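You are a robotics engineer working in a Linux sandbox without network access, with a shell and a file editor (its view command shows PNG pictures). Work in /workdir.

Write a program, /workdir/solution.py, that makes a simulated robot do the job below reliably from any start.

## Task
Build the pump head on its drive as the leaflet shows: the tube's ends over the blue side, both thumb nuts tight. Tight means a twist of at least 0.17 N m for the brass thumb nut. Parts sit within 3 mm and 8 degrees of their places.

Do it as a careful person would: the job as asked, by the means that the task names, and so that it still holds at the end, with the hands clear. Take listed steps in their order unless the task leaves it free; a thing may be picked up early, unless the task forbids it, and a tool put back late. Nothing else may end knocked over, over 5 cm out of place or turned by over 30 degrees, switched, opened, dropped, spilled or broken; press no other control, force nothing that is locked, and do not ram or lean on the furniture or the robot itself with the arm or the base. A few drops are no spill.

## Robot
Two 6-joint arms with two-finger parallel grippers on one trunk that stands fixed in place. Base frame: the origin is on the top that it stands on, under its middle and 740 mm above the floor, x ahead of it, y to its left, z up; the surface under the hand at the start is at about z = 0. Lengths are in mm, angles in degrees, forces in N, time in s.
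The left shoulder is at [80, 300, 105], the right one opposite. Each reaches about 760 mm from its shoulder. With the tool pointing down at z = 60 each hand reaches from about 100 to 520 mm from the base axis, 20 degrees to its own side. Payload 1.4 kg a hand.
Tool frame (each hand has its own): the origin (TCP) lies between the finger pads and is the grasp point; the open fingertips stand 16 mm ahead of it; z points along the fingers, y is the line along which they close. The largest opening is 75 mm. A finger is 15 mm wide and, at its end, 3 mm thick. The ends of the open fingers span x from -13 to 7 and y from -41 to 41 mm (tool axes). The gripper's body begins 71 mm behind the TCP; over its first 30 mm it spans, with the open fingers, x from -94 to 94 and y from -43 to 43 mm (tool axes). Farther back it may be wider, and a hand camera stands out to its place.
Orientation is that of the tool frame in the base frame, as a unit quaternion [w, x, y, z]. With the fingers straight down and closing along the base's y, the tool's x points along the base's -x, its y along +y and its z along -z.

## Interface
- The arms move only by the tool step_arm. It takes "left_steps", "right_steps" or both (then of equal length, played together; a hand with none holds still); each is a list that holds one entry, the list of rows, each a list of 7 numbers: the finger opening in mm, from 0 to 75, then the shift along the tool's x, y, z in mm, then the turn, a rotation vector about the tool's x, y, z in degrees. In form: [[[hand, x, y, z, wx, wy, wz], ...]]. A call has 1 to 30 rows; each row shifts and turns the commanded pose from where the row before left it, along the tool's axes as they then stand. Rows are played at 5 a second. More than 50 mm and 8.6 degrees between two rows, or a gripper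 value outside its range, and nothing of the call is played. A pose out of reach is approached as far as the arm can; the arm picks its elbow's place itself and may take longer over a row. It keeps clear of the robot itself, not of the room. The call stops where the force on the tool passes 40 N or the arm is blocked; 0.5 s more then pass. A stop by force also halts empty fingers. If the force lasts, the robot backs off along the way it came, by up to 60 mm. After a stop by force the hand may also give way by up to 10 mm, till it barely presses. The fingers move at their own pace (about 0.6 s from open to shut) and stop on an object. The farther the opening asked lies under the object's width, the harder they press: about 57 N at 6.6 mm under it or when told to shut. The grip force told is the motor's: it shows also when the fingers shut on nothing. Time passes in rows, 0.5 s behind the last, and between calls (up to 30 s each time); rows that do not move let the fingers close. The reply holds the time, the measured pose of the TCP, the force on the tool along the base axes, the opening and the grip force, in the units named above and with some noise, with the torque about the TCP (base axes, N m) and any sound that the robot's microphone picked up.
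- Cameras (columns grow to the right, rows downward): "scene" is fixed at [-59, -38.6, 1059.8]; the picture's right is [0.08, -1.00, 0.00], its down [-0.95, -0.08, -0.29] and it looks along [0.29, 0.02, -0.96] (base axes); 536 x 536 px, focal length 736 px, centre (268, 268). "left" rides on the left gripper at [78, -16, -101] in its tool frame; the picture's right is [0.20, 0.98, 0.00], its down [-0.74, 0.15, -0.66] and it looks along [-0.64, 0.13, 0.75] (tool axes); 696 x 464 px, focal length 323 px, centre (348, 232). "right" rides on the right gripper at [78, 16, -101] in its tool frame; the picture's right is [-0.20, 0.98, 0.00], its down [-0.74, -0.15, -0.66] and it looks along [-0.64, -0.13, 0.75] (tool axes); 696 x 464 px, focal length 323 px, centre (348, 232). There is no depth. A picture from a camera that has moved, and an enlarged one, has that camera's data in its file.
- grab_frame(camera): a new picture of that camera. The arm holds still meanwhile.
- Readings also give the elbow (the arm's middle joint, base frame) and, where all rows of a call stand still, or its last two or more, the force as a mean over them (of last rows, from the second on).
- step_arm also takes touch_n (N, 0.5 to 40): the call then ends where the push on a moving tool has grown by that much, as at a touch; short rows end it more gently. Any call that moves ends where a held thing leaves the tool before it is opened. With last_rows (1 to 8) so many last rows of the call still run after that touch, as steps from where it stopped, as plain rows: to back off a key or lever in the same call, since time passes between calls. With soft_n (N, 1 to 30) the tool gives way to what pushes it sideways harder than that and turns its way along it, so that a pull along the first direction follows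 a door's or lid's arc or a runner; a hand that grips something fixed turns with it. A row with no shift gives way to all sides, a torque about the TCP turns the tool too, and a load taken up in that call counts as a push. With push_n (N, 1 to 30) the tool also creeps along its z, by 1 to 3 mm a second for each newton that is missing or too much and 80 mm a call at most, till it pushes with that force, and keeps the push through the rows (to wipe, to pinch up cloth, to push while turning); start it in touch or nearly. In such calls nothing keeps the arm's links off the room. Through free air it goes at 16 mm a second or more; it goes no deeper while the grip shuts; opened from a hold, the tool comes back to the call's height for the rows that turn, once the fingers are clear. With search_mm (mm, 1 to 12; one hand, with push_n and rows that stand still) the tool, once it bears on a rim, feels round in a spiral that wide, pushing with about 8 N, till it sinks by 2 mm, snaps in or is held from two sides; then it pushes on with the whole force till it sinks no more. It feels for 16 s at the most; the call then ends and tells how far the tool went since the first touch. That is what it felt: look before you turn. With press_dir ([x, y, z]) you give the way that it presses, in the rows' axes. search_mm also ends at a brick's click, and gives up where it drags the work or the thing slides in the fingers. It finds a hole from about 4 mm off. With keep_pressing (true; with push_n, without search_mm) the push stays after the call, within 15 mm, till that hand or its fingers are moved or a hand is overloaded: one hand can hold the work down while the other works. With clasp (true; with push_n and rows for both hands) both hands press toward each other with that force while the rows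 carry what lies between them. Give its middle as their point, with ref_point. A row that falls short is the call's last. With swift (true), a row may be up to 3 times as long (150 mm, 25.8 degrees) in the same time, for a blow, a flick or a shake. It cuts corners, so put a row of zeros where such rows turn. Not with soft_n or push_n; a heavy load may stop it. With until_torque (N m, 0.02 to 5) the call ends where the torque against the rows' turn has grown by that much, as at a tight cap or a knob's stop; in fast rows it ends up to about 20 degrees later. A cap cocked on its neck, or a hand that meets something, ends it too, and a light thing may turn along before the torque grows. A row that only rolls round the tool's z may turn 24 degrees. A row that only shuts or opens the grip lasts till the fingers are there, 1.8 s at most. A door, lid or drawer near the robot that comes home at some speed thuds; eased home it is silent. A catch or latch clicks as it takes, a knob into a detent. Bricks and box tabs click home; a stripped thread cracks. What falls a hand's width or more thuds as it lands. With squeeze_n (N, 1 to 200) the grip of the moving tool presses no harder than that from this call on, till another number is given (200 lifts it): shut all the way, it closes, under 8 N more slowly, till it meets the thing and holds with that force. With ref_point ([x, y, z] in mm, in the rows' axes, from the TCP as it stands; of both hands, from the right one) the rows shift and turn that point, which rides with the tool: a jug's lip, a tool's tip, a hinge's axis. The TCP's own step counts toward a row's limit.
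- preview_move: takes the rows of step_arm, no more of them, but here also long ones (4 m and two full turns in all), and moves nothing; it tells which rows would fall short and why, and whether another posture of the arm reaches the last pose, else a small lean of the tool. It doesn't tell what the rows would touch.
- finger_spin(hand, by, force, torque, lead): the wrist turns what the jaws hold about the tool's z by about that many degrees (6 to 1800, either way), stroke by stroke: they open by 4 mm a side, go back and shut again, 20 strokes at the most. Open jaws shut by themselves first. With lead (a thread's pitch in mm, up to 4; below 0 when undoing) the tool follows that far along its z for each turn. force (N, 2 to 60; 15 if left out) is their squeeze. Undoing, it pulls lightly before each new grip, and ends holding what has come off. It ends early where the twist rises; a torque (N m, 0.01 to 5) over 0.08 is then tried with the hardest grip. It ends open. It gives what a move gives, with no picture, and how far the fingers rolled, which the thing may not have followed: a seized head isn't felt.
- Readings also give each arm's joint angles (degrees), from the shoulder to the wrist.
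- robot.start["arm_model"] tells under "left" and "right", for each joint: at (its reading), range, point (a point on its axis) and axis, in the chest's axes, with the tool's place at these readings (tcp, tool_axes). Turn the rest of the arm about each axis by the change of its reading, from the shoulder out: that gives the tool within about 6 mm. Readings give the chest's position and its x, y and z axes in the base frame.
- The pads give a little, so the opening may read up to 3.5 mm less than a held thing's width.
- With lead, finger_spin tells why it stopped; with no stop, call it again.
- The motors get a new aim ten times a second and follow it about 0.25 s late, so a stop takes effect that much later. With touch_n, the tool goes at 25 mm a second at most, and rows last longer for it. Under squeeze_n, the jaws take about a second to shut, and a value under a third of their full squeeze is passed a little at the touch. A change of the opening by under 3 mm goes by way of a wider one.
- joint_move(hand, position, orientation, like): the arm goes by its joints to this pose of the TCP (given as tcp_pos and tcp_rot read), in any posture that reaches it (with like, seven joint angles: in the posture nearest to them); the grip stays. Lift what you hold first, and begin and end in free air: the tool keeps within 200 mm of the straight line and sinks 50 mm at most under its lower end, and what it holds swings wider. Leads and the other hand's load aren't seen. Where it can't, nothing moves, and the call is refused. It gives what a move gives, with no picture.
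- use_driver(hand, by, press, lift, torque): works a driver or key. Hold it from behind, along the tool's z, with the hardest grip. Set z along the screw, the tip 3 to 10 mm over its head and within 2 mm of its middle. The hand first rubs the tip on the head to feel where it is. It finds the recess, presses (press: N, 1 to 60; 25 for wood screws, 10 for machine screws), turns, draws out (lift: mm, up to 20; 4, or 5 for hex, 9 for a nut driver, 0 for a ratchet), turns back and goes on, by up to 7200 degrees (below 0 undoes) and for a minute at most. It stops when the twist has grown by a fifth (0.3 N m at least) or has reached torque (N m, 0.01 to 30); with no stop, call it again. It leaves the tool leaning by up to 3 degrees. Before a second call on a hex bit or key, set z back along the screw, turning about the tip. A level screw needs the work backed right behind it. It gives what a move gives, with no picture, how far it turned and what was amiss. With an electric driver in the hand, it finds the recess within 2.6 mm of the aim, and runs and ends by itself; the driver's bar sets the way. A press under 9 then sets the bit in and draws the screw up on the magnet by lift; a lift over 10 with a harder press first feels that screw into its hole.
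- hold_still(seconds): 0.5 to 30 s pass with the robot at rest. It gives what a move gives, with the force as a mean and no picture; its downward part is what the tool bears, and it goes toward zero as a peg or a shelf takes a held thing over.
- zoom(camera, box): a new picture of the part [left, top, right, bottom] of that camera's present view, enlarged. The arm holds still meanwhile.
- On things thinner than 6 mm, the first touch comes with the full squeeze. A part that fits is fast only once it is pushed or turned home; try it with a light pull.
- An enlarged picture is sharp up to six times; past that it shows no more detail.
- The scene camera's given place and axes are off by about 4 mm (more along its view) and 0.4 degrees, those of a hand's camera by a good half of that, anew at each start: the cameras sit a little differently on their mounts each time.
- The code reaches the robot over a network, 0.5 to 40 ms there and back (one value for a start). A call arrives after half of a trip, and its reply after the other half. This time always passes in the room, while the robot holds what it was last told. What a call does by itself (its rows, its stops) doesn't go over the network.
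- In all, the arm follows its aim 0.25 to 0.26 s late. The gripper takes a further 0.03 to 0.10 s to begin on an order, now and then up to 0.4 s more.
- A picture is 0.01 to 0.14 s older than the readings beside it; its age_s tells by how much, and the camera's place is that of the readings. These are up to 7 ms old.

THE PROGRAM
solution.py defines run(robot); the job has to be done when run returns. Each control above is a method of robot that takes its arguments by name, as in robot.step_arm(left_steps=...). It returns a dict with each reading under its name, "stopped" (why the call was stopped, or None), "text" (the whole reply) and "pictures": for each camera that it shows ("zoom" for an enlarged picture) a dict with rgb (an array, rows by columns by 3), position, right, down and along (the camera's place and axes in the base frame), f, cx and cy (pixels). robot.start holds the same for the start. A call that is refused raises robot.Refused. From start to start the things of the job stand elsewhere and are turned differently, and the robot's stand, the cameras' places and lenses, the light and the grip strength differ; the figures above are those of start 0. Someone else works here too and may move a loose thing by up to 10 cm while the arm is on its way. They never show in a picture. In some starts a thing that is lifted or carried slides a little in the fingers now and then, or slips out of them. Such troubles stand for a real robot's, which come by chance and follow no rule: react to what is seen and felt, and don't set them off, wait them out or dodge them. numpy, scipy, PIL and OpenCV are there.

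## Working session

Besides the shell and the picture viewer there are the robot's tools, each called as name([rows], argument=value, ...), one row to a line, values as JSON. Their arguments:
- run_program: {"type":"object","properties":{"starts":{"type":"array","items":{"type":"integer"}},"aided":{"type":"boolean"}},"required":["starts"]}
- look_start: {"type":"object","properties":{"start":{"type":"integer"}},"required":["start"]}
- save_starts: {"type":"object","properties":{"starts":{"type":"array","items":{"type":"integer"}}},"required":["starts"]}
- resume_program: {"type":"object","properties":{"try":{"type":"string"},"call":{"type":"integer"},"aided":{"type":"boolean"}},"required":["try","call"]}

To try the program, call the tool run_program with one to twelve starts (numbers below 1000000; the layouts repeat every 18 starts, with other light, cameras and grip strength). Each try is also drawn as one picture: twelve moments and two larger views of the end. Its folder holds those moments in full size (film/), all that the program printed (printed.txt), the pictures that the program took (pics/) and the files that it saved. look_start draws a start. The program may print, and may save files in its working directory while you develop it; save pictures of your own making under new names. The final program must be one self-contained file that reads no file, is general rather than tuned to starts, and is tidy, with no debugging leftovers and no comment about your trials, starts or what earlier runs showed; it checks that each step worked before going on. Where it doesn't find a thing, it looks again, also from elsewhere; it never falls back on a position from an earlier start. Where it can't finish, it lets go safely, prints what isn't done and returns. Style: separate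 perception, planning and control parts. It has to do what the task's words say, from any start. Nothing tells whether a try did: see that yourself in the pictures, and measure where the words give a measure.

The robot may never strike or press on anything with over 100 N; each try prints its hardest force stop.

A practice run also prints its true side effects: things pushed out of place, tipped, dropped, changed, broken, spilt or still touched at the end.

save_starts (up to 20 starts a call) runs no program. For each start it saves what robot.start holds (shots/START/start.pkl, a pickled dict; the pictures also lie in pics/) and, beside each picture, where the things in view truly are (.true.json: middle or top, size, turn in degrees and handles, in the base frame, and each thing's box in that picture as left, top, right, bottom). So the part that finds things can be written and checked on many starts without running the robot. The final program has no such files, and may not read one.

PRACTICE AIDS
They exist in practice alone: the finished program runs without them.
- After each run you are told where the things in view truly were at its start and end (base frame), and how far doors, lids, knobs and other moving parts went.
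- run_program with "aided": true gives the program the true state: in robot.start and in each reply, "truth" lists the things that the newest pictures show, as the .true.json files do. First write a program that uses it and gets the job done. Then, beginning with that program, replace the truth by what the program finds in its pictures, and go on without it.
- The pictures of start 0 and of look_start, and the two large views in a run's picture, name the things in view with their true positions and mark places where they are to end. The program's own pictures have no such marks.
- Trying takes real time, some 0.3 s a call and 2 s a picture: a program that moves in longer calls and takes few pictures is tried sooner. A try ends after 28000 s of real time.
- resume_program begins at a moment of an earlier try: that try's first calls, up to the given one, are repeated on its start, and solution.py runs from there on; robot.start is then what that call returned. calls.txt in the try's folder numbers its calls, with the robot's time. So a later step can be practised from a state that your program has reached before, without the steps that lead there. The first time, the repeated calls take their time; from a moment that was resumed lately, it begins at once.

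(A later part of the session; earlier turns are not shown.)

```bash
cd /workdir; cat src/m_worker.py; cat exp/trace.py exp/full.py exp/common.py
```

```text
# ---------------------------------------------------------------- control: an arm with its camera

class Bench:
    """What is known to be on the table, and what has gone missing."""

    def __init__(self):
        self.things, self.lost, self.not_there = [], [], []
        self.span = (-440, 440)

    def all(self, model):
        return [thing for thing in self.things if thing.model is model]

    def loose(self, model):
        return [thing for thing in self.all(model) if not thing.mounted]

    @property
    def drive(self):
        return self.all(DRIVE)[0]

    @property
    def tall(self):
        """The screens of the things that can hide a whole part."""
        return [thing.screen for thing in self.things if thing.model in (DRIVE, LEAFLET)]

    @property
    def shunned(self):
        """Things that were seen from afar more than once, but were not there on a close look."""
        return [thing for thing in self.not_there
                if sum(other.model is thing.model and other.distance(thing.middle) < 15 for other in self.not_there) > 1]

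    def add(self, thing):
        earlier = [old for old in self.lost if old.model is thing.model]
        if earlier:
            self.lost.remove(earlier[0])
            self.move(earlier[0], thing.frame)
        self.things.append(earlier[0] if earlier else thing)
        ys = thing.corners[:, 1]
        self.span = min(self.span[0], int(ys.min()) - 180), max(self.span[1], int(ys.max()) + 180)

    def move(self, thing, frame):
        """Gives a thing a new pose; the drive stands level on the table and takes along what is mounted."""
        if thing.model is DRIVE:
            frame = pose(frame[:3, 3] * [1, 1, 0], yaw=yaw_of(frame))
            for rider in self.things:
                rider.frame = frame @ inv(thing.frame) @ rider.frame if rider.mounted else rider.frame
        thing.frame = frame

    def lose(self, thing):
        thing.mounted = False
        self.things.remove(thing)
        self.lost.append(thing)
        self.not_there.append(Thing(thing.model, thing.frame))
        return Setback(f"the {thing.model.name} is not where it was")

    def near(self, point, distance, *without):
        return [thing for thing in self.things if thing not in without and thing.distance(point, distance) < distance]

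    def screens(self, thing, *without):
        """The things that may hide a part of this one."""
        return [other.screen for other in self.near(thing.middle, thing.model.radius + 70, thing, *without)
                if other.corners[:, 2].max() > thing.frame[2, 3] + 2 and not other.repeats(thing)]


class Worker:
    """One arm with its camera: looks at things, takes them and puts them in place."""

    PARKED = np.array([-8.0, -28.0, 100.0, 82.0, 90.0, 0.0])
    AROUND_NUT, TIGHT = 45.0, 0.27

    def __init__(self, robot, hand, bench):
        self.arm = Arm(robot, hand)
        self.camera = HandCamera(robot, self.arm)
        self.bench, self.other = bench, None
        self.held, self.hold, self.grip = None, None, None
        self.drive_bias = None

    # -- moving about

    def space(self, *without, other_at=None):
        obstacles = [(thing.model.solid, thing.frame) for thing in self.bench.things if thing not in (self.held, *without)]
        other = arm_solid(self.other.arm.kinematics, self.other.arm.joints if other_at is None else other_at)
        return Space(self.arm.kinematics, obstacles + [(other, np.eye(4)), (fence(*self.bench.span), np.eye(4))])

    def planner(self, part, *without):
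        space = self.space(part, *without, other_at=self.PARKED)
        return Planner(space, self.camera.mount[:3, 3], part, self.grip if part is self.held else grip_for(part))

    @property
    def load(self):
        return None if self.held is None else apply(self.hold, self.held.model.cloud)

    @property
    def load_radius(self):
        return 0.0 if self.held is None else self.held.model.radius

    def travel(self, joints, opening=None):
        width = self.arm.width if opening is None else max(opening, self.arm.width)
        lack, stops = self.space().route(self.arm.joints, joints, width, self.load)
        if lack > 12:
            raise Setback("there is no free way")
        self.arm.opening = self.arm.opening if opening is None else opening
        self.arm.follow(stops[1:])

    def hover(self, tool, heights, wanted, opening=None):
        """Goes to the lowest of the heights over a tool pose at which the hand is clear of everything."""
        space = self.space()
        for height in heights:
            above = eased(self.arm.kinematics, shifted(tool, UP * height), radius=self.load_radius)
            if space.clearance(above, opening or self.arm.width, self.load)[0] >= wanted:
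                break
        self.travel(self.arm.posture(above), opening)

    def park(self):
        if np.abs(self.arm.joints - self.PARKED).max() > 5:
            self.travel(self.PARKED)

    def rise(self, height):
        self.arm.slide(eased(self.arm.kinematics, shifted(self.arm.tool, UP * height), radius=self.load_radius), 8.0)

    # -- looking

    def screens(self, thing, *without):
        if self.held is not None:
            self.held.frame = self.arm.tool @ self.hold
        return [self.arm.screen] + self.bench.screens(thing, *without)

    def see_drive(self, reach):
        """Corrects the arm by where its camera sees the drive, unless the drive has plainly been moved."""
        drive, track = self.bench.drive, [thing for thing in self.bench.all(TRACK) if thing.mounted]
        model, screens, spread = DRIVE_WITH_TRACK if track else DRIVE, self.screens(drive, *track), [10, 10, 10, 5, 5, 5]
        view = self.camera.close_up(apply(drive.frame, block((-75, 75), (-60, 60), (DECK, STUD_TOP))), reach)
        fit = refine(view, model, drive.frame, spread, 3.0, screens) if reach <= 4 else Fit(drive.frame)
        if fit.score < 0.7:
            guesses = variants(drive.frame, view, (-4, 0, 4), (-14, -7, 0, 7, 14))
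            fit = max(fit, match(view, model, guesses, max(reach, 12), spread, screens))
        if fit.score < 0.5:
            if reach < 45:
                return self.see_drive(45)
            raise self.bench.lose(drive)
        if np.linalg.norm((fit.frame - drive.frame)[:2, 3]) > (35 if self.drive_bias is None else 22):
            self.bench.move(drive, fit.frame)
        self.arm.correct(drive.frame @ inv(fit.frame) @ self.arm.tool)
        self.drive_bias = self.arm.kinematics.bias

    def meet_drive(self):
        """Looks at the drive from high above, to learn the arm's bias there."""
        centre = apply(self.bench.drive.frame, UP * STUD_TOP)
        out = centre[:2] - self.arm.kinematics.base
        self.hover(pose(centre + UP * 16, tool_down(math.degrees(math.atan2(out[1], out[0])))), (45,), 0, 75.0)
        self.camera.calibrate()
        self.see_drive(35)
        self.see_drive(4)

    def see_near(self, thing, spread, reach=0.0, view=None):
        """Fits a thing where it should be, and if that fails, anywhere within reach."""
        view, screens = view or self.camera.close_up(thing.corners, 6 + reach / 2), self.screens(thing)
        guesses = variants(thing.frame, view, (-9, -4.5, 0, 4.5) if thing.model is NUT else (0,))
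        fit = max(refine(view, thing.model, guess, spread, 2.5, screens) for guess in guesses)
        if reach and fit.score < 0.72:
            guesses = [frame for guess in guesses for frame in variants(guess, view, depths=(-5, 0, 5))]
            fit = max(fit, match(view, thing.model, guesses, reach, spread, screens))
        return fit

    def see_loose(self, part):
        """Finds a loose part from above it, and the things around it in the same picture."""
        model, view, spread = part.model, self.camera.whole(), [10, 10, 10, 8, 8, 10]
        turns = {ROTOR: range(0, 120, 12), DISC: range(0, 120, 15), NUT: (0, 9), ROLLER: (0,)}.get(model, (-6, 0, 6))
        rough = match(view, model, variants(part.frame, view, turns, (-12, -4, 4, 12)), 32, spread, self.screens(part))
        known, part.frame = part.frame, rough.frame
        fit = self.see_near(part, spread, 4)
        part.frame = known
        if fit.score < 0.6:
            raise self.bench.lose(part)
        shift = UP * np.clip(part.middle[2] - apply(fit.frame, UP * model.height / 2)[2], -10, 10)
        self.arm.correct(shifted(self.arm.tool, shift))
        part.frame, view.frame = shifted(fit.frame, shift), self.camera.frame
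        for thing in self.bench.near(part.middle, 100, part):
            if thing.repeats(part):
                self.bench.lose(thing)
            elif not thing.mounted and thing.model is not DRIVE:
                fit = match(view, thing.model, variants(thing.frame, view, (-3, 0, 3)), 20, [6, 6, 3, 2, 2, 3], self.screens(thing))
                if fit.score > 0.65 and fit.share > 0.3:
                    thing.frame = fit.frame

    def see_held(self, view=None):
        """Measures how the part lies in the hand."""
        part = self.held
        part.frame = self.arm.tool @ self.hold
        view = view or self.camera.close_up(part.corners, 10)
        fit = self.see_near(part, [4, 4, 4, 4, 4, 5], 8, view) if self.holding else Fit(part.frame)
        if part.model is ROLLER and fit.score:
            fit = max(refine(view, ROLLER, centred(guess, self.arm.tool), [4, 0.03, 4, 0.1, 4, 5], 1.0, self.screens(part))
                      for guess in variants(fit.frame, view, depths=np.arange(-6, 7, 1.5)))
        if fit.score < 0.5:
            raise Setback(f"the {part.model.name} is not in the hand as it should be")
        part.frame, self.hold = fit.frame, inv(self.arm.tool) @ fit.frame

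    def see_work(self, seat, reach=4):
        """Measures the drive, the part in the hand and what will carry it; gives the part's pose in its seat."""
        self.see_drive(reach)
        carrier, view = seat.carrier, None
        if carrier.model is ROTOR:
            view = self.camera.close_up(np.vstack([self.held.corners, carrier.corners]), 4)
        self.see_held(view)
        if carrier.model is ROTOR:
            fit = self.see_near(carrier, [0.5, 0.5, 0.1, 0.1, 0.1, 3], view=view)
            carrier.frame = fit.frame if fit.score > 0.5 else carrier.frame
        return inv(seat.frame()) @ self.held.frame

    def see_mounted(self, part):
        self.see_drive(4)
        fit = self.see_near(part, [2, 2, 3, 3, 3, 5], 8)
        if fit.score < 0.5:
            raise self.bench.lose(part)
        part.frame = fit.frame

    # -- taking and leaving

    @property
    def holding(self):
        return self.held is not None and self.arm.width > self.grip.width - 6

    def pick(self, part, seat):
        arm, near = self.arm, None
        self.grip = grip_for(part)
        for _ in range(3):
            grasp = self.planner(part).choose(seat, near)[1]
            if grasp is None:
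                raise Setback(f"the {part.model.name} cannot be grasped")
            top = part.corners[:, 2].max() - apply(part.frame @ grasp, [0, 0, 16])[2]
            if near is not None and np.linalg.norm(rotvec(inv(near) @ part.frame @ grasp)) < 25:
                break
            near = part.frame @ grasp
            self.hover(near, top + np.array([26, 40, 60, 80, 110]), 20, self.grip.opening)
            self.see_loose(part)
        ahead = UP * min(top + 4, 14)
        arm.slide(eased(arm.kinematics, shifted(part.frame @ grasp, UP * (top + 8)), 0.0), 8.0)
        arm.settle(shifted(part.frame @ grasp, ahead), 1.5, 0)
        fit = self.see_near(part, [4, 4, 4, 3, 3, 4], 6)
        if fit.score < 0.55:
            raise self.bench.lose(part)
        part.frame = fit.frame
        arm.settle(shifted(part.frame @ grasp, ahead), 0.7, 3)
        arm.slide(part.frame @ grasp)
        arm.grip(0.0, squeeze_n=200)
        self.held, self.hold = part, inv(grasp)
        self.rise(30)
        self.see_held()

    def release(self):
        arm, part = self.arm, self.held
        part.frame = arm.tool @ self.hold
        arm.relax()
        arm.grip(self.grip.let_go)
        self.held = None
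        self.rise(max(part.corners[:, 2].max() - apply(arm.tool, [0, 0, 16])[2], 0) + 25)

    def put_down(self, spot):
        arm, part, grasp = self.arm, self.held, inv(self.hold)
        turn, cost = self.planner(part).turn_for(spot, grasp)
        if cost == np.inf:
            raise Setback(f"the {part.model.name} cannot be put down as it is held")
        tool = spot.tools(grasp[None])[0, turn]
        self.hover(tool, (30, 45, 65), 20)
        arm.slide(eased(arm.kinematics, shifted(tool, UP * 12), 0.0, self.load_radius), 8.0)
        arm.slide(shifted(tool, UP * -5), 3.0)
        self.release()
        part.frame = pose(spot.frame()[:3, 3], yaw=spot.turns[turn])

    def get_clear(self):
        """Stops pressing and rises; a part that has left the hand counts as lost."""
        arm = self.arm
        arm.relax()
        if not self.holding:
            if self.held is not None:
                self.held.frame = arm.tool @ self.hold
                self.bench.lose(self.held)
            self.held = None
            arm.grip(min(arm.width + 10, 75.0) if arm.opening == 0 else arm.opening)
        if np.abs(arm.joints - self.PARKED).max() > 5:
            self.rise(np.clip(STUD_TOP + 40 - arm.tool[2, 3], 0, 60))

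    # -- building

    def enter(self, seat):
        """Brings the held part over its seat and a little way onto it; gives the part's pose once home."""
        arm, part = self.arm, self.held
        arm.kinematics.bias = self.drive_bias
        turn, cost = self.planner(part).turn_for(seat, inv(self.hold))
        if cost == np.inf:
            raise Setback(f"the {part.model.name} cannot be brought to its seat as it is held")

        def tool_at(height):
            return shifted(seat.frame(seat.turns[turn]), UP * height) @ inv(self.hold)

        def line_up(tolerance, tries):
            arm.settle(tool_at(seat.entry + 4), tolerance, tries, self.hold[:3, 3], part.model.radius * (part.model.period > 20))

        self.hover(tool_at(STUD_TOP - seat.frame()[2, 3]), (20, 35), 15)
        self.see_work(seat, 15)
        arm.slide(eased(arm.kinematics, tool_at(seat.entry + 10), 0.0, part.model.radius), 8.0)
        for _ in range(5):
            line_up(0.8, 2)
            self.see_work(seat)
            line_up(0.35, 6)
            arm.dip(apply(inv(seat.frame()) @ arm.tool, self.hold[:3, 3])[2] - seat.entry + 7)
            if seat.entered(self.see_work(seat)):
                return seat.frame(seat.turns[turn])
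            self.rise(6)
        raise Setback(f"the {part.model.name} does not go onto its seat")

    def insert(self, seat):
        part, home = self.held, self.enter(seat)
        if part.frame[2, 3] - home[2, 3] > self.grip.drop + 1:
            self.arm.slide(shifted(home, UP * (self.grip.drop - 1.5)) @ inv(self.hold), 3.0)
        self.release()
        part.frame, part.mounted = home, True
        self.see_mounted(part)
        if not seat.holds(part.frame):
            part.mounted = False
            raise Setback(f"the {part.model.name} does not sit right")

    def twist(self, tools, squeeze, torque):
        """Turns a nut through the tool poses, lets go and turns back; tells whether the torque ended the stroke."""
        arm = self.arm
        rows = [arm.posture(tool) + arm.lag for tool in tools]
        arm.grip(0.0, squeeze_n=squeeze)
        stopped = arm.play(rows[1:] + rows[-1:], until_torque=torque)
        reached = np.argmin([np.abs(row - arm.joints).max() for row in rows])
        arm.play([arm.joints] * 2, [0.0, self.AROUND_NUT])
        self.held = None
        arm.follow(rows[reached::-1])
        return stopped

    def start_nut(self, thread):
        """Sets the held nut on its stud and gives it a first turn."""
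        nut = self.held
        self.enter(thread)
        nut.mounted = True
        self.twist(self.planner(nut).stroke(thread, self.arm.kinematics.forward(self.arm.aim - self.arm.lag)), 35, 0.15)
        self.rise(25)

    def tighten(self, nut, thread):
        """Runs a nut down stroke by stroke, then turns it with the hardest grip till the twist stops it twice."""
        arm, planner = self.arm, self.planner(nut)
        grasp = planner.twisting_grasp(thread)[1]

        def start():
            return shifted(thread.frame(), UP * np.clip(nut.frame[2, 3] - thread.frame()[2, 3], -1, 6)) @ grasp

        arm.kinematics.bias = self.drive_bias
        self.hover(start(), (30, 45), 12, self.AROUND_NUT)
        self.see_drive(10)
        arm.slide(start(), 5.0)
        stops, turned_by = 0, 0.0
        for count in itertools.count():
            if count % 3 == 0 or stops:
                self.see_mounted(nut)
                if not thread.centres(nut.frame):
                    nut.mounted = False
                    raise Setback("a nut is not on its stud")
            arm.settle(start(), 1.3, 1)
            tools = planner.stroke(thread, start(), 2.5 if stops else thread.STEP)
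            stopped = self.twist(tools, *((200, self.TIGHT) if stops else (35, 0.15)))
            stops = stops + 1 if stopped else 0
            turned_by += thread.STEP * len(tools)
            if stops == 3 or turned_by > 4500:
                break
        self.see_mounted(nut)
        self.rise(30)
        if stops < 3 or not thread.holds(nut.frame):
            raise Setback("a nut does not come tight")
# tracing wrappers, development only
LOG=[];CALLS=[0];DEPTH=[0];T0=time.process_time();LINES=[];SIM=[0.0];CAP=[1400]
def say(*a): LINES.append(f"{CALLS[0]:4d} {SIM[0]:5.0f}s"+"  "*DEPTH[0]+" "+" ".join(map(str,a)))
def shout(*a): say(*a);print(CALLS[0],*a)
class Spy:
    def __init__(s,r): s.r=r;s.start=r.start;s.Refused=r.Refused
    def __getattr__(s,n):
        def f(**k):
            try: r=getattr(s.r,n)(**k)
            except s.Refused as e: shout('REFUSED',n,e);raise
            CALLS[0]+=1;SIM[0]=r.get('time',SIM[0])
            if SIM[0]>CAP[0]: raise TimeoutError('cap')
            if r.get('stopped'): say('!! stopped',n,r['stopped'])
            if any(w in r.get('text','') for w in ('sound','heard','short')): say('>>',n,[l for l in r['text'].split('\n') if not l.startswith(('left_','right_','chest'))])
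            for p in r.get('pictures',{}).values(): p['call']=CALLS[0]
            return r
        return f
_vi=View.__init__
def _init(s,picture,*a,**k): _vi(s,picture,*a,**k);s.call=picture.get('call',0);s.balance=a[0] if a else 1
View.__init__=_init
def _logfit(v,model,frame,screens,fit,kind):
    say(f"  {kind} {model.name} s{fit.score:.2f} v{fit.share:.1f} pic{v.call} moved",offset_between(frame,fit.frame,UP*model.height/2).round(1))
    LOG.append(dict(call=v.call,model=model.name,track=model is DRIVE_WITH_TRACK,cam=v.frame.copy(),balance=v.balance,guess=frame,frame=fit.frame,score=fit.score,screens=[(s.pieces,f,g) for s,f,g in screens]))
_refine,_match,_examine,_scan=refine,match,examine,scan;INNER=[0]
def refine(view,model,frame,spread,reach,screens=(),*a,**k):
    fit=_refine(view,model,frame,spread,reach,screens,*a,**k)
    if not INNER[0]: _logfit(view,model,frame,screens,fit,'refine')
    return fit
def match(view,model,guess,reach,spread,screens=(),*a,**k):
    INNER[0]+=1
    try: fit=_match(view,model,guess,reach,spread,screens,*a,**k)
    finally: INNER[0]-=1
    if not INNER[0]: _logfit(view,model,guess[len(guess)//2],screens,fit,'match')
    return fit
def examine(view,model,*a,**k):
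    INNER[0]+=1
    try: fit=_examine(view,model,*a,**k)
    finally: INNER[0]-=1
    if fit.score>0.55: say(f"  examine {model.name} s{fit.score:.2f} v{fit.share:.1f}",desc(fit.frame))
    return fit
def scan(view,*a,**k):
    t=time.process_time();r=_scan(view,*a,**k)
    say('scan from',view.eye.round(),f'cpu {time.process_time()-t:.0f}',show(r))
    cv2.imwrite(f'scan{CALLS[0]}.jpg',np.clip(view.rgb[...,::-1],0,255).astype(np.uint8),[1,93])
    pickle.dump(dict(f=view.f,centre=view.centre,frame=view.frame,doubt=view.doubt,known=[(t.model.name,t.frame,t.mounted) for t in a[0]],screens=[(s.pieces,f,g) for s,f,g in a[1]]),open(f'scan{CALLS[0]}.pkl','wb'))
    return r
def show(x):
    if isinstance(x,Thing): return x.model.name+desc(x.frame)
    if isinstance(x,np.ndarray) and x.shape==(4,4): return desc(x)
    if isinstance(x,(tuple,list)): return '('+' '.join(map(show,x))+')'
    if isinstance(x,dict): return '('+' '.join(map(show,x))+')'
    if isinstance(x,Spot): return 'spot'+desc(x.frame())
    if isinstance(x,Seat): return f'seat{np.round(x.offset)}'
    if isinstance(x,Model): return x.name
    if isinstance(x,Worker): return x.arm.hand
    if isinstance(x,float): return f'{x:.2f}'
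    if isinstance(x,np.ndarray) and x.size>12: return f'array{x.shape}'
    return str(x) if isinstance(x,(int,str,np.ndarray,type(None),bool)) else type(x).__name__
def trace(cls,name,after=None,before=True):
    if not hasattr(cls,name): return
    f=getattr(cls,name)
    def g(s,*a,**k):
        who=s.arm.hand[0] if hasattr(s,'arm') else s.hand[0] if hasattr(s,'hand') else ''
        if before: say(who,name,show(a));DEPTH[0]+=1
        try: r=f(s,*a,**k)
        except Setback as e:
            if not getattr(e,'told',0): shout('SETBACK in',name,e);e.told=1
            raise
        finally: DEPTH[0]-=before
        if after: say(who,name,'->',after(s,r,*a))
        return r
    setattr(cls,name,g)
def _f(s): return f"F {s.reply[s.hand+'_wrist_force']} T {s.reply[s.hand+'_ft_torque']}"
for n in ('pick','release','meet_drive','put_down','tighten','start_nut','get_clear','press','enter','insert'): trace(Worker,n)
for n in ('search','recover','mount','fasten','survey','withdraw'): trace(Job,n)
trace(Job,'plan',lambda s,r,*a:show(r)+f' cpu {time.process_time()-T0:.0f}')
trace(Worker,'see_work',lambda s,r,*a:show(r)+f" lag {s.arm.aim-s.arm.joints} {_f(s.arm)}",False)
trace(Worker,'see_held',lambda s,r,*a:f"hold {s.hold[:3,3]} axis {s.hold[:3,2]*57.3} width {s.arm.width}",False)
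trace(Worker,'see_mounted',lambda s,r,*a:a[0].model.name+desc(inv(s.bench.drive.frame)@a[0].frame),False)
trace(Worker,'see_loose',lambda s,r,*a:show(a[0]),False)
trace(Worker,'see_drive',lambda s,r,*a:f"bias {s.arm.kinematics.bias}",False)
trace(Worker,'travel',lambda s,r,*a:f"q {s.arm.joints.round()} at {s.arm.tool[:3,3].round()}",False)
trace(Worker,'twist',lambda s,r,*a:f"{len(a[0])} rows {a[1:]} -> {r}",False)
trace(Arm,'settle',lambda s,r,*a:f"miss {s.tool[:3,3]-a[0][:3,3]} rot {rotvec(s.tool@inv(a[0]))}",False)
trace(Arm,'jump',lambda s,r,*a:f"{s.joints-a[0]}",False)
_play=Arm.play
def _playing(s,rows,*a,**k):
    q=s.joints;r=_play(s,rows,*a,**k)
    if 'until_torque' in k: say(f"  turned {rotvec(s.tool@inv(s.kinematics.forward(q)))} width {s.width} {_f(s)}")
    return r
Arm.play=_playing
trace(Planner,'choose',lambda s,r,*a:f"{s.kinematics.side} {r[0]:.1f} "+('' if r[1] is None else f"lean {np.degrees(np.arcsin(r[1][2,0]))*-1:.0f}"),False)
def dump():
    pickle.dump(LOG,open('fits.pkl','wb'));shout('cpu',round(time.process_time()-T0),'sim',SIM[0]);open('trace.txt','w').write('\n'.join(LINES)+'\n')
def run(robot):
    import traceback
    try: Job(Spy(robot)).run()
    except Exception: shout(traceback.format_exc()[-900:])
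    dump()
import pickle,time
np.set_printoptions(precision=2,suppress=True,linewidth=200)
def quat(R):
    q=Rotation.from_matrix(R).as_quat();return [float(q[3]),*map(float,q[:3])]
def tcp(r,h):
    q=r[h+'_tcp_rot'];return pose(r[h+'_tcp_pos'],Rotation.from_quat([*q[1:],q[0]]).as_matrix())
def desc(T): return f"[{T[0,3]:.1f} {T[1,3]:.1f} {T[2,3]:.1f}] y{yaw_of(T):.1f} t{tilt_of(T):.1f}"
MODELS={'spare pump drive':DRIVE,'pump rotor':ROTOR,'pump roller':ROLLER,'roller keeper disc':DISC,'tube track':TRACK,'pump head cover':COVER,'brass thumb nut':NUT,'pump leaflet':LEAFLET,'rotor parts board':BOARDS[0],'pump housing board':BOARDS[1]}
def true_things(truth):
    out=[]
    for t in truth:
        m=MODELS.get(t['name'])
        if m is None: continue
        T=pose(np.array(t['centre'])-[0,0,t['size'][2]/2],yaw=t['yaw'])
        if m is TRACK: T=T@pose([0,7,0])
        if m is LEAFLET: T[2,3]=0
        out.append(Thing(m,T))
    return out
```

```bash
cd /workdir; cat tmp/t10.py; echo ------; cat tmp/t5.py; echo -----; cat tmp/sum.sh tmp/ed.py; ls runs/021_start49; cat runs/021_start49/printed.txt | head -30; ls runs | tail -30
```

```text
__name__='x'
exec(open('/workdir/tmp/t7.py').read())
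from scipy.optimize import least_squares
F,Q,J,OP,FREE,M=pickle.load(open('tmp/body.pkl','rb'))
def seg(P,a,b):
    a,b=(np.broadcast_to(v,(len(P),3))[:,None] for v in (a,b));d=b-a
    t=np.clip(((P-a)*d).sum(-1)/((d*d).sum(-1)+1e-9),0,1);return np.linalg.norm(P-a-t[...,None]*d,axis=-1)
def gaps(P,R,b):
    return np.stack([seg(P,[0,0,0],[0,0,b[0]])-b[1], seg(P,[b[2],0,80],[b[3],0,650])-b[4], seg(P,[60,300-b[5],b[6]],[60,300+b[5],b[6]])-b[7], seg(P,J[:,1],J[:,2])-40],-1)-R[:,None]
x0=np.array([20,56,12,-271,18,70,44,38, 0,35,0,17, -3,50,-60,22, -25,20,-70,44, -72,42,-75,35, 86,-20,-122,21.])
def G(x):
    h=x[8:].reshape(-1,4);h=np.vstack([h,h[:-1]*[1,-1,1,1]]);P=h[:,:3]@F[:,:3,:3].transpose(0,2,1)+F[:,None,:3,3];return gaps(P,h[:,3],x[:8])
x=x0
for s in (2,0.3):
    def res(x):
        g=G(x).reshape(len(F),-1);m=g.min(1);g=m-s*np.log(np.exp(-(g-m[:,None])/s).sum(1))
        return np.concatenate([np.where(FREE,np.minimum(g,0),g),(x-x0)*0.1])
    r=least_squares(res,x,loss='soft_l1',f_scale=5,max_nfev=40);x=r.x
x=x.round();print(np.percentile(res(x)[:len(F)][FREE==0],[0,1,5,25,50,75,95,99,100]).round(1));print(x[:8]);print(x[8:].reshape(-1,4))
------
# dry run of the planner on true layouts
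__name__='x'
exec(open('/workdir/tmp/t2.py').read())
class Fake:
    def __init__(s,n): s.start=pickle.load(open(f'/workdir/shots/{n}/start.pkl','rb'))
    def grab_frame(s,camera): return s.start
def dry(n):
    J=Job(Fake(n));out=[];t0=time.time()
    for t in truth(n): J.bench.add(t)
    if len(J.bench.all(NUT))<2: J.bench.add(Thing(NUT,pose([150,-150,0])))
    if len(J.bench.all(ROLLER))<3: J.bench.add(Thing(ROLLER,pose([170,150,0])))
    if n==14:
        t=[t for t in J.bench.all(ROLLER) if t.middle[0]>400][0];t.frame=pose(t.middle*[1,1,0],yaw=170)@pose([-8,0,9.5],rot([0,90,0]))
    for w in J.workers: w.arm.joints=w.PARKED
    J.spots=lambda part,workers:free_spots(workers[0].space(part,other_at=Worker.PARKED),part.model,[w.arm.kinematics.base for w in workers],[])
    for name,act,seat in J.steps():
        for _ in range(3):
            try: w,p,place=J.plan(seat)
            except Setback as e: out.append(f'FAIL {e}');p=J.bench.loose(seat.model)[0];p.frame=seat.frame();p.mounted=True;break
            c,g=w.planner(p).choose(place);k=w.planner(p).turn_for(place,g)[0]
            lean=math.degrees(math.atan2(-g[2,0],-g[2,2]))
            s=f"{name[:3]}{w.arm.hand[0].upper()}{c:.0f}"+(f"/{lean:.0f}" if abs(lean)>12 else '')
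            p.frame=place.frame(place.turns[k])
            if place is seat:
                p.mounted=True
                if name=='nuts':
                    w2=min(J.workers,key=lambda w:w.planner(p).twisting_grasp(seat)[0]);c,g2=w2.planner(p).twisting_grasp(seat)
                    s+=f"[{len(w.planner(p).stroke(seat,p.frame@g))} {w2.arm.hand[0]}{len(w2.planner(p).stroke(seat,seat.frame()@g2))}/{tilt_of(g2)-180:.0f}]"
                out.append(s);break
            out.append(s+f">({p.frame[0,3]:.0f},{p.frame[1,3]:.0f})")
    return f"{n} {time.time()-t0:.0f}s "+' '.join(out)
import multiprocessing as mp
if len(sys.argv)>1:
  import __main__;__main__.dry=dry;dry.__module__='__main__'
  with mp.get_context('fork').Pool(2) as p:
    for r in p.imap(dry,map(int,sys.argv[1:])): print(r,flush=True)
-----
#!/bin/bash
# usage: sum.sh run  -> condensed trace
grep -v -E "choose|settle|refine|match|see_drive|examine|see_held|travel|turned|twist|  plan \(|insert|enter \(|release|jump" runs/$1/trace.txt | cut -c1-${2:-170}
def sub(p,*pairs):
    p='/workdir/'+p;s=open(p).read()
    for a,b in zip(pairs[::2],pairs[1::2]):
        assert s.count(a)==1,(s.count(a),a)
        s=s.replace(a,b)
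    open(p,'w').write(s)
def between(p,a,b,new):
    p='/workdir/'+p;s=open(p).read();i=s.index(a);j=s.index(b,i) if b else len(s)
    open(p,'w').write(s[:i]+new+s[j:])
calls.txt
film
film.png
fits.pkl
pics
printed.txt
scan12.jpg
scan12.pkl
scan136.jpg
scan136.pkl
scan179.jpg
scan179.pkl
scan19.jpg
scan19.pkl
scan25.jpg
scan25.pkl
scan303.jpg
scan303.pkl
scan309.jpg
scan309.pkl
scan31.jpg
scan31.pkl
scan315.jpg
scan315.pkl
scan325.jpg
scan325.pkl
scan331.jpg
scan331.pkl
scan338.jpg
scan338.pkl
scan348.jpg
scan348.pkl
scan355.jpg
scan355.pkl
scan361.jpg
scan361.pkl
scan367.jpg
scan367.pkl
scan373.jpg
scan373.pkl
scan380.jpg
scan380.pkl
scan387.jpg
scan387.pkl
scan394.jpg
scan394.pkl
scan404.jpg
scan404.pkl
scan615.jpg
scan615.pkl
solution.py
trace.txt
80 SETBACK in see_held the roller is not in the hand as it should be
125 SETBACK in see_loose the roller is not where it was
292 SETBACK in see_loose the cover is not where it was
454 SETBACK in see_held the nut is not in the hand as it should be
787 cpu 138 sim 1150.3
019_start28
019_start29
019_start30
019_start31
019_start32
019_start33
019_start34
019_start35
020_start0
020_start6
021_start37
021_start38
021_start39
021_start40
021_start41
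021_start43
021_start45
021_start46
021_start47
021_start48
021_start49
021_start50
022_start0
022_start13
022_start6
023_start43
023_start46
023_start48
023_start49
023_start6
```

```bash
cd /workdir; cat tmp/dev.py tmp/fits.py; cat exp/resumed.py; cat tmp/t2.py
```

```text
import glob,json,time,sys
for f in sorted(glob.glob('/workdir/src/*.py')): exec(compile(open(f).read(),f,'exec'))
exec(open('/workdir/exp/common.py').read())
from PIL import Image
def load(path):
    p={k:np.array(v) if isinstance(v,list) else v for k,v in json.load(open(path+'.json')).items()}
    p['rgb']=np.array(Image.open(path+'.png').convert('RGB'));return p
def draw(view,items,k=1.0,im=None):
    if im is None: im=cv2.resize(np.clip(view.rgb,0,255).astype(np.uint8),None,fx=k,fy=k,interpolation=cv2.INTER_CUBIC)
    for model,frame,*scr in items:
        s=Samples(view,model,frame,scr[0] if scr else ())
        if not len(s.points): continue
        off,clear=find_edges(view,s,3.0)
        nz=max(0.12*view.scale(frame[:3,3]),0.8)*1.5
        for p,o,c in zip(s.pixels,off,clear):
            col=(0,255,0) if c>0.5 and abs(o)<nz else (255,0,255)
            cv2.circle(im,(int((p[0]*k-.5)*16),int((p[1]*k-.5)*16)),14,col,-1,cv2.LINE_AA,4)
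    return im
def sheet(ims,cols,path,size=None):
    h=max(i.shape[0] for i in ims);w=max(i.shape[1] for i in ims)
    o=np.zeros((h*((len(ims)+cols-1)//cols),w*cols,3),np.uint8)
    for n,i in enumerate(ims): o[n//cols*h:n//cols*h+i.shape[0],n%cols*w:n%cols*w+i.shape[1]]=i
    if size: o=cv2.resize(o,None,fx=size,fy=size,interpolation=cv2.INTER_AREA)
    Image.fromarray(o).save(path)
def desc(T): return f"{np.round(T[:3,3],2)} yaw {yaw_of(T):.1f} tilt {tilt_of(T):.2f}"
# usage: fits.py run:call,call,... [run:call...] [scale]
exec(open('/workdir/tmp/dev.py').read())
ALL={m.name:m for m in (*BOARDS,*PARTS,DRIVE,LEAFLET,FINGERTIPS)}
def path(run): return run if '/' in run else 'runs/'+run.replace('_','_start') if 'start' not in run else 'runs/'+run
def view_of(run,call,cam=None,balance=1):
    run=path(run)
    if '021_' in run: call-=sum(int(l.split()[0])<=call for l in open(run+'/trace.txt') if 'REFUSED' in l)
    cs=[int(l.split()[0]) for l in open(run+'/calls.txt') if l.split()[-1] in ('zoom','grab_frame')]
    fs=sorted((f for f in glob.glob(f'{run}/pics/*.png') if '/000_' not in f),key=lambda f:int(f.split('/')[-1].split('_')[0]))
    if len(fs)<len(cs):
        import os
        if os.path.exists(run+'/offset'): cs=[c-int(open(run+'/offset').read()) for c in cs[-len(fs):]]
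    f=fs[cs.index(call)][:-4]
    return View(load(f),balance,cam)
def entries(run): return pickle.load(open(path(run)+'/fits.pkl','rb'))
def scr(e): return [(Solid(p),f,g) for p,f,g in e['screens']]
def model_of(e): return DRIVE_WITH_TRACK if e.get('track') else ALL[e['model']]
def entry(run,call,model=None):
    e=[e for e in entries(run) if e['call']==call and model in (None,e['model'])][-1]
    return e,view_of(run,call,e['cam'],e['balance'])
def scan_view(run,call):
    d=pickle.load(open(f'{path(run)}/scan{call}.pkl','rb'))
    v=View(dict(rgb=cv2.imread(f'{path(run)}/scan{call}.jpg')[...,::-1],f=d['f'],cx=d['centre'][0],cy=d['centre'][1]),frame=d['frame'],doubt=d['doubt'])
    known=[Thing(ALL[n],f) for n,f,m in d['known']]
    for t,(n,f,m) in zip(known,d['known']): t.mounted=m
    return v,known,scr(d)
if __name__=='__main__' and len(sys.argv)>1 and ':' in sys.argv[1]:
    ims=[];scale=None
    for a in sys.argv[1:]:
        if ':' not in a: scale=float(a);continue
        run,calls=a.split(':');L=entries(run)
        for c in map(int,calls.split(',')):
            es={}
            for e in L:
                if e['call']==c:
                    k=e['model']+str(np.round(e['guess'][:2,3]/30))
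                    if k not in es or e['score']>=es[k]['score']: es[k]=e
            if not es: v=view_of(run,c);im=draw(v,[])
            else:
                e=list(es.values())[0];v=view_of(run,c,e['cam'],e['balance'])
                im=None
                for e in es.values():
                    v.frame=e['cam'];im=draw(v,[(model_of(e),e['frame'],scr(e))],1,im)
            cv2.putText(im,f'{run} {c}',(5,20),0,.7,(255,255,0),2);ims.append(im)
    sheet(ims,2 if len(ims)<7 else 3,'tmp/a.png',scale)
import json,glob
def resumed(robot,start):
    first=pickle.load(open(f'/workdir/shots/{start}/start.pkl','rb'))
    robot=Spy(robot);robot.start=first
    bench=Bench();bench.things=true_things(json.load(open(glob.glob(f'/workdir/shots/{start}/pics/*scene*.true.json')[0]))['things'])
    drive=bench.drive
    for m,off in ((ROTOR,(0,0,DECK)),(DISC,(0,0,DECK+24)),(TRACK,(0,0,DECK)),(COVER,(0,0,DECK+34))):
        t=bench.all(m)[0];t.frame=drive.frame@pose(off);t.mounted=True
    bench.things=[t for t in bench.things if t.model is not ROLLER]
    L,R=W=[Worker(robot,h,bench) for h in HANDS];L.other,R.other=R,L
    r=robot.hold_still(seconds=0.5)
    for w in W: w.arm.read(r);w.arm.aim=w.arm.joints;w.arm.jump(w.arm.joints)
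    return robot,bench,L,R
exec(open('/workdir/tmp/sv.py').read())
def truth(s):
    T={}
    for f in glob.glob(f'/workdir/shots/{s%18}/pics/*.true.json'):
        for t in json.load(open(f))['things']: T[t['name'],tuple(t['centre'])]=t
    return true_things(T.values())
def robot_screens(v,d,name):
    out=[(MAST,np.eye(4),0),(ARM_BASES,np.eye(4),0)]
    for h,q in zip(HANDS,v.joints):
        k=Kinematics(d['start']['arm_model'][h],np.array(d['start']['chest position']))
        out.append((hand_solid(75),k.forward(q),2.0) if name.startswith(h) else (arm_solid(k,q),np.eye(4),-15))
    return out
_cand=candidates
def job(a):
    s,names=a;global candidates
    views,d=survey(s);T=truth(s);txt=[]
    for name,v in views.items():
        if not name.startswith(names): continue
        v.doubt=0.5 if name=='scene' else 2.5
        t0=time.time();out=[];tol=25 if name=='scene' else 60
        def err(m,f): return min([np.linalg.norm((t.middle-apply(f,UP*m.height/2))[:2]) for t in T if t.model is m] or [999])
        def candidates(table,m,*a):
            r=_cand(table,m,*a);fits=sorted((f for f,_ in r),reverse=True)
            out.append(m.name[:3]+m.name[-1]+' '+' '.join((f"*{f.score*100:.0f}" if err(m,f.frame)<tol else f"{f.score*100:.0f}") for i,f in enumerate(fits) if (i<=CLUES[m].count and f.score>.55) or err(m,f.frame)<tol))
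            return r
        found=scan(v,[],robot_screens(v,d,name))[0]
        false=[f'{t.model.name}{t.middle[:2].round()}' for t in found if err(t.model,t.frame)>=tol]
        miss=[f'{t.model.name}{t.middle[:2].round()}' for t in T if not any(f.model is t.model and np.linalg.norm((f.middle-t.middle)[:2])<tol for f in found)]
        txt.append(f"{s} {name} {time.time()-t0:.0f}s "+'|'.join(out)+(f'\n    FALSE {false}' if false else '')+(f'\n    MISS {miss}' if miss and name=='scene' else ''))
        pickle.dump([(t.model.name,t.frame) for t in found],open(f'/workdir/tmp/found_{s}_{name}.pkl','wb'))
    return '\n'.join(txt)
if __name__=='__main__':
    import multiprocessing as mp
    cv2.setNumThreads(1)
    with mp.Pool(2) as p:
        for r in p.imap(job,[(int(s),tuple(sys.argv[1].split(','))) for s in sys.argv[2:]]): print(r,flush=True)
```

```bash
cd /workdir; tmp/sum.sh 021_start49 150 | sed -n 1,110p
```

```text
   0     0s  survey ()
   2     3s    search ((leaflet drive rotor roller disc track cover nut) 7)
  12     3s     scan from [-156.  307. 1346.] cpu 26 ((leaflet[611.9 181.9 -4.6] y-93.7 t1.0 drive[314.0 125.9 -3.7] y-161.7 t0.5 housing board[305.6 
  19    32s     scan from [286. 226. 267.] cpu 2 ((disc[364.2 372.4 13.2] y10.3 t1.3) (roller[447.3 268.7 -3.3] y-0.0 t1.5 roller[206.0 361.7 0.8] y-0
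  25    37s     scan from [302. 324. 268.] cpu 3 ((roller[447.2 268.9 -2.6] y-0.0 t1.7) ())
  31    42s     scan from [239. 139. 268.] cpu 1 ((roller[372.3 274.3 9.2] y44.3 t92.6 roller[208.3 363.0 0.3] y-0.0 t0.5) ())
  31    42s  mount (seat[ 0.  0. 58.])
  31    42s    plan -> (left rotor[167.5 210.8 0.0] y59.4 t0.6 seat[ 0.  0. 58.]) cpu 35
  31    42s   l meet_drive ()
  35    47s   l pick (rotor[167.5 210.8 0.0] y59.4 t0.6 seat[ 0.  0. 58.])
  38    50s     l see_loose -> rotor[174.1 219.5 0.0] y59.5 t0.7
  51    69s       l see_work -> [1.1 -1.3 72.6] y-0.5 t0.8 lag [-0.06  0.49 -0.07  0.29  0.02  0.2 ] F [1.7, -0.3, 2.0] T [0.0, -0.01, -0.04]
  55    73s       l see_work -> [-0.7 -1.3 9.6] y0.2 t0.4 lag [ 0.25  0.4   0.5  -0.29  0.45  0.34] F [1.0, 0.5, 0.7] T [0.05, 0.03, 0.0]
  64    84s       l see_work -> [-0.1 -0.9 0.1] y0.1 t1.4 lag [ 0.3   0.66 -0.21  0.29  0.24  0.09] F [-1.9, 0.9, 1.3] T [-0.05, -0.07, -0.02]
  69    88s     l see_mounted -> rotor[-0.1 -0.9 57.5] y0.1 t0.3
  69    88s  mount (seat[ 0. 18.  8.])
  69    88s    plan -> (left roller[208.3 363.0 0.3] y-0.0 t0.5 seat[ 0. 18.  8.]) cpu 38
  69    88s   l pick (roller[208.3 363.0 0.3] y-0.0 t0.5 seat[ 0. 18.  8.])
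  72    91s     l see_loose -> roller[206.0 351.3 0.3] y-0.0 t1.2
  74    96s     >> step_arm ['time: 96.1', "left hand out of reach, approached as far as the arm can: row 4 (row 4: the arm would meet the robot's bod
  77    98s     >> step_arm ['time: 98.4', "left hand out of reach, approached as far as the arm can: row 1 (row 1: the arm would meet the robot's bod
  80   102s  recover ()
  80   102s   l get_clear ()
  83   106s   r get_clear ()
  85   108s  mount (seat[ 0. 18.  8.])
  85   108s    plan -> (left roller[447.2 268.9 -2.6] y-0.0 t1.7 seat[ 0. 18.  8.]) cpu 39
  85   108s   l pick (roller[447.2 268.9 -2.6] y-0.0 t1.7 seat[ 0. 18.  8.])
  88   110s     l see_loose -> roller[446.0 248.0 -2.6] y-0.0 t1.0
 100   128s       >> step_arm ['time: 127.7', 'left hand out of reach, approached as far as the arm can: row 10 (row 10: joint 4 at its end (1 is at t
 103   129s       l see_work -> [-0.9 1.4 66.8] y105.9 t2.0 lag [ 0.2   0.17  0.5  -0.31 -0.19 -0.49] F [3.0, -2.9, 2.3] T [0.03, 0.04, 0.04]
 107   133s       l see_work -> [0.3 -2.2 23.0] y106.2 t0.5 lag [0.23 0.66 0.15 0.11 0.37 0.18] F [0.5, 0.5, 0.9] T [-0.01, 0.05, 0.0]
 114   141s       l see_work -> [0.5 -0.3 14.6] y104.9 t1.7 lag [-0.02  0.59 -0.19 -0.02  0.14  0.1 ] F [0.0, -0.1, 0.2] T [0.04, 0.02, -0.04]
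 120   147s     l see_mounted -> roller[0.2 18.2 66.2] y103.8 t0.1
 120   147s  mount (seat[-16.  -9.   8.])
 122   147s    plan -> (left roller[372.3 274.3 9.2] y44.3 t92.6 spot[185.0 90.0 0.0] y0.0 t0.0) cpu 42
 122   147s   l pick (roller[372.3 274.3 9.2] y44.3 t92.6 spot[185.0 90.0 0.0] y0.0 t0.0)
 125   153s     SETBACK in see_loose the roller is not where it was
 125   153s  recover ()
 125   153s   l get_clear ()
 128   158s   r get_clear ()
 130   160s  mount (seat[-16.  -9.   8.])
 130   160s      search ((roller) 16)
 136   162s       scan from [292. 217. 264.] cpu 2 ((roller[376.8 266.1 -7.6] y0.0 t1.4) (roller[208.6 347.5 -3.7] y-0.0 t1.2 roller[339.9 592.5 13.3]
 136   162s    plan -> (left roller[376.8 266.1 -7.6] y0.0 t1.4 seat[-16.  -9.   8.]) cpu 45
 136   162s   l pick (roller[376.8 266.1 -7.6] y0.0 t1.4 seat[-16.  -9.   8.])
 139   166s     l see_loose -> roller[374.7 261.9 -7.6] y-0.0 t1.0
 152   183s       l see_work -> [5.2 -5.1 69.6] y-121.0 t0.4 lag [ 0.11  0.37  0.32 -0.36 -0.21  0.35] F [2.4, -0.6, 1.3] T [0.0, 0.07, -0.05]
 158   190s       l see_work -> [0.2 -2.1 24.1] y-120.2 t0.2 lag [ 0.17  0.82  0.2  -0.55  0.17  0.22] F [0.6, 0.7, 2.5] T [0.03, 0.04, 0.02]
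 163   195s       l see_work -> [0.3 0.2 13.8] y-120.3 t1.4 lag [ 0.23  0.4  -0.07 -0.1   0.05  0.34] F [-0.3, 0.9, -0.9] T [-0.01, -0.02, 0.03]
 169   201s     l see_mounted -> roller[-16.1 -8.9 66.6] y-119.6 t0.2
 169   201s  mount (seat[16. -9.  8.])
 169   201s      search ((roller) 16)
 179   201s       scan from [-156.  307. 1346.] cpu 2 ((roller[199.4 348.6 -0.3] y-0.0 t1.4) ())
 179   201s    plan -> (left roller[199.4 348.6 -0.3] y-0.0 t1.4 seat[16. -9.  8.]) cpu 51
 179   201s   l pick (roller[199.4 348.6 -0.3] y-0.0 t1.4 seat[16. -9.  8.])
 182   208s     l see_loose -> roller[204.5 348.6 -0.3] y-0.0 t1.2
 195   227s       l see_work -> [1.7 5.0 65.3] y16.3 t0.5 lag [ 0.2   0.6   0.18 -0.   -0.12 -0.15] F [-0.6, -0.6, 0.2] T [0.02, 0.0, 0.01]
 201   234s       l see_work -> [0.5 -1.8 24.6] y14.9 t0.3 lag [ 0.13  0.28  0.08 -0.16  0.11  0.08] F [-0.8, 0.6, -0.7] T [0.01, -0.02, -0.01]
 208   242s       l see_work -> [-0.2 -0.0 16.2] y13.8 t1.4 lag [ 0.08  0.8  -0.02  0.07  0.06  0.01] F [-0.6, -0.4, 0.8] T [0.01, -0.02, 0.0]
 214   248s     l see_mounted -> roller[14.6 -8.4 66.4] y15.7 t0.3
 214   248s  mount (seat[ 0  0 24])
 214   248s    plan -> (left disc[363.8 353.3 7.2] y9.9 t1.1 seat[ 0  0 24]) cpu 53
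 214   248s   l pick (disc[363.8 353.3 7.2] y9.9 t1.1 seat[ 0  0 24])
 217   252s     l see_loose -> disc[365.6 351.5 7.2] y9.8 t1.6
 230   267s       l see_work -> [-3.8 -8.9 51.8] y-120.1 t1.1 lag [ 0.17  0.86  0.11 -0.19 -0.09  0.39] F [1.1, -0.1, 0.2] T [0.05, 0.02, 0.02]
 236   274s       l see_work -> [-1.2 0.8 10.0] y-120.1 t0.5 lag [ 0.22  0.09  0.26 -0.12  0.17  0.27] F [0.9, 0.0, 0.1] T [0.03, 0.02, 0.0]
 245   285s       l see_work -> [-0.1 -0.2 1.0] y-120.0 t2.2 lag [ 0.13  0.56  0.75 -0.61 -0.01  0.09] F [-1.8, 1.4, 1.8] T [-0.1, -0.06, -0.01]
 251   290s     l see_mounted -> disc[-0.1 -0.6 81.8] y-119.1 t0.2
 251   290s  mount (seat[ 0.  0. 58.])
 251   290s    plan -> (left track[173.4 -73.3 1.3] y-115.9 t6.7 seat[ 0.  0. 58.]) cpu 55
 251   290s   l pick (track[173.4 -73.3 1.3] y-115.9 t6.7 seat[ 0.  0. 58.])
 254   293s     l see_loose -> track[168.4 -70.7 1.3] y-115.5 t7.6
 267   308s       l see_work -> [0.5 1.6 73.7] y0.1 t0.8 lag [-0.29  0.25  0.71 -0.36 -0.43 -0.28] F [0.3, 0.1, 0.5] T [0.03, 0.04, 0.03]
 272   313s       l see_work -> [0.6 -1.0 48.3] y-0.0 t0.8 lag [ 0.04 -0.12  0.43 -0.39  0.13  0.14] F [-0.6, 0.7, -1.2] T [0.0, 0.02, -0.02]
 277   318s       l see_work -> [-0.3 -0.1 36.9] y0.1 t3.1 lag [ 0.09  0.25  0.29 -0.24  0.18  0.11] F [-1.6, 0.8, -1.4] T [0.04, 0.05, -0.02]
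 283   325s     l see_mounted -> track[0.6 -0.8 58.7] y-0.6 t0.7
 283   325s  mount (seat[ 0.  0. 92.])
 283   325s    plan -> (right cover[390.9 -121.0 4.5] y161.1 t0.8 seat[ 0.  0. 92.]) cpu 57
 284   328s   r meet_drive ()
 289   332s   r pick (cover[390.9 -121.0 4.5] y161.1 t0.8 seat[ 0.  0. 92.])
 292   336s     SETBACK in see_loose the cover is not where it was
 292   336s  recover ()
 292   336s   l get_clear ()
 294   338s   r get_clear ()
 297   342s  mount (seat[ 0.  0. 92.])
 297   342s      search ((cover) 16)
 303   345s       scan from [ 125. -117.  299.] cpu 3 (() ())
 309   351s       scan from [251.   8. 285.] cpu 3 (() ())
 315   357s       scan from [ 263. -100.  283.] cpu 4 (() ())
 325   357s       scan from [-156.  307. 1346.] cpu 4 (() ())
 331   370s       scan from [ 279. -127.  295.] cpu 3 (() ())
 338   379s       scan from [249.  73. 270.] cpu 1 (() ())
 348   379s       scan from [-156.  307. 1346.] cpu 3 (() ())
 355   390s       scan from [ 241. -234.  298.] cpu 1 (() ())
 361   396s       scan from [ 384. -177.  303.] cpu 4 (() ())
 367   403s       scan from [ 305. -320.  304.] cpu 4 (() ())
 373   411s       scan from [186. -53. 296.] cpu 2 (() ())
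 380   420s       scan from [426. 136. 281.] cpu 4 (() (cover[370.7 -29.4 -4.9] y-3.9 t0.3))
 387   433s       scan from [161. -34. 283.] cpu 3 (() ())
 394   445s       scan from [351. 204. 263.] cpu 4 (() (cover[383.2 -123.5 4.2] y167.8 t4.6))
 404   445s       scan from [-156.  307. 1346.] cpu 4 ((cover[384.3 -130.0 4.2] y168.3 t10.8) ())
 404   445s    plan -> (left cover[384.3 -130.0 4.2] y168.3 t10.8 seat[ 0.  0. 92.]) cpu 115
 404   445s   l pick (cover[384.3 -130.0 4.2] y168.3 t10.8 seat[ 0.  0. 92.])
 407   457s     l see_loose -> cover[369.9 -134.9 4.2] y168.3 t11.7
 422   474s       l see_work -> [-13.0 -35.6 35.6] y-3.0 t1.4 lag [-0.12 -1.24  0.79 -0.62 -0.24  0.33] F [2.0, -0.9, 0.2] T [0.02, -0.02, 0.02]
 428   482s       l see_work -> [-0.4 -0.4 11.0] y-0.2 t0.8 lag [-0.18  0.33  0.26 -0.35  0.43  0.11] F [0.1, 1.3, 0.1] T [0.0, 0.05, -0.02]
 435   490s       l see_work -> [-0.7 -0.1 2.3] y0.1 t2.0 lag [ 0.02  0.28  0.25 -0.71  0.06  0.19] F [-0.6, 0.7, 0.6] T [0.03, -0.03, -0.04]
 441   496s     l see_mounted -> cover[-0.4 -0.1 92.7] y0.0 t0.4
 441   496s  fasten (seat[-54.   0.  97.])
 441   496s    plan -> (left nut[120.0 140.2 -5.0] y2.9 t1.2 seat[-54.   0.  97.]) cpu 118
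```

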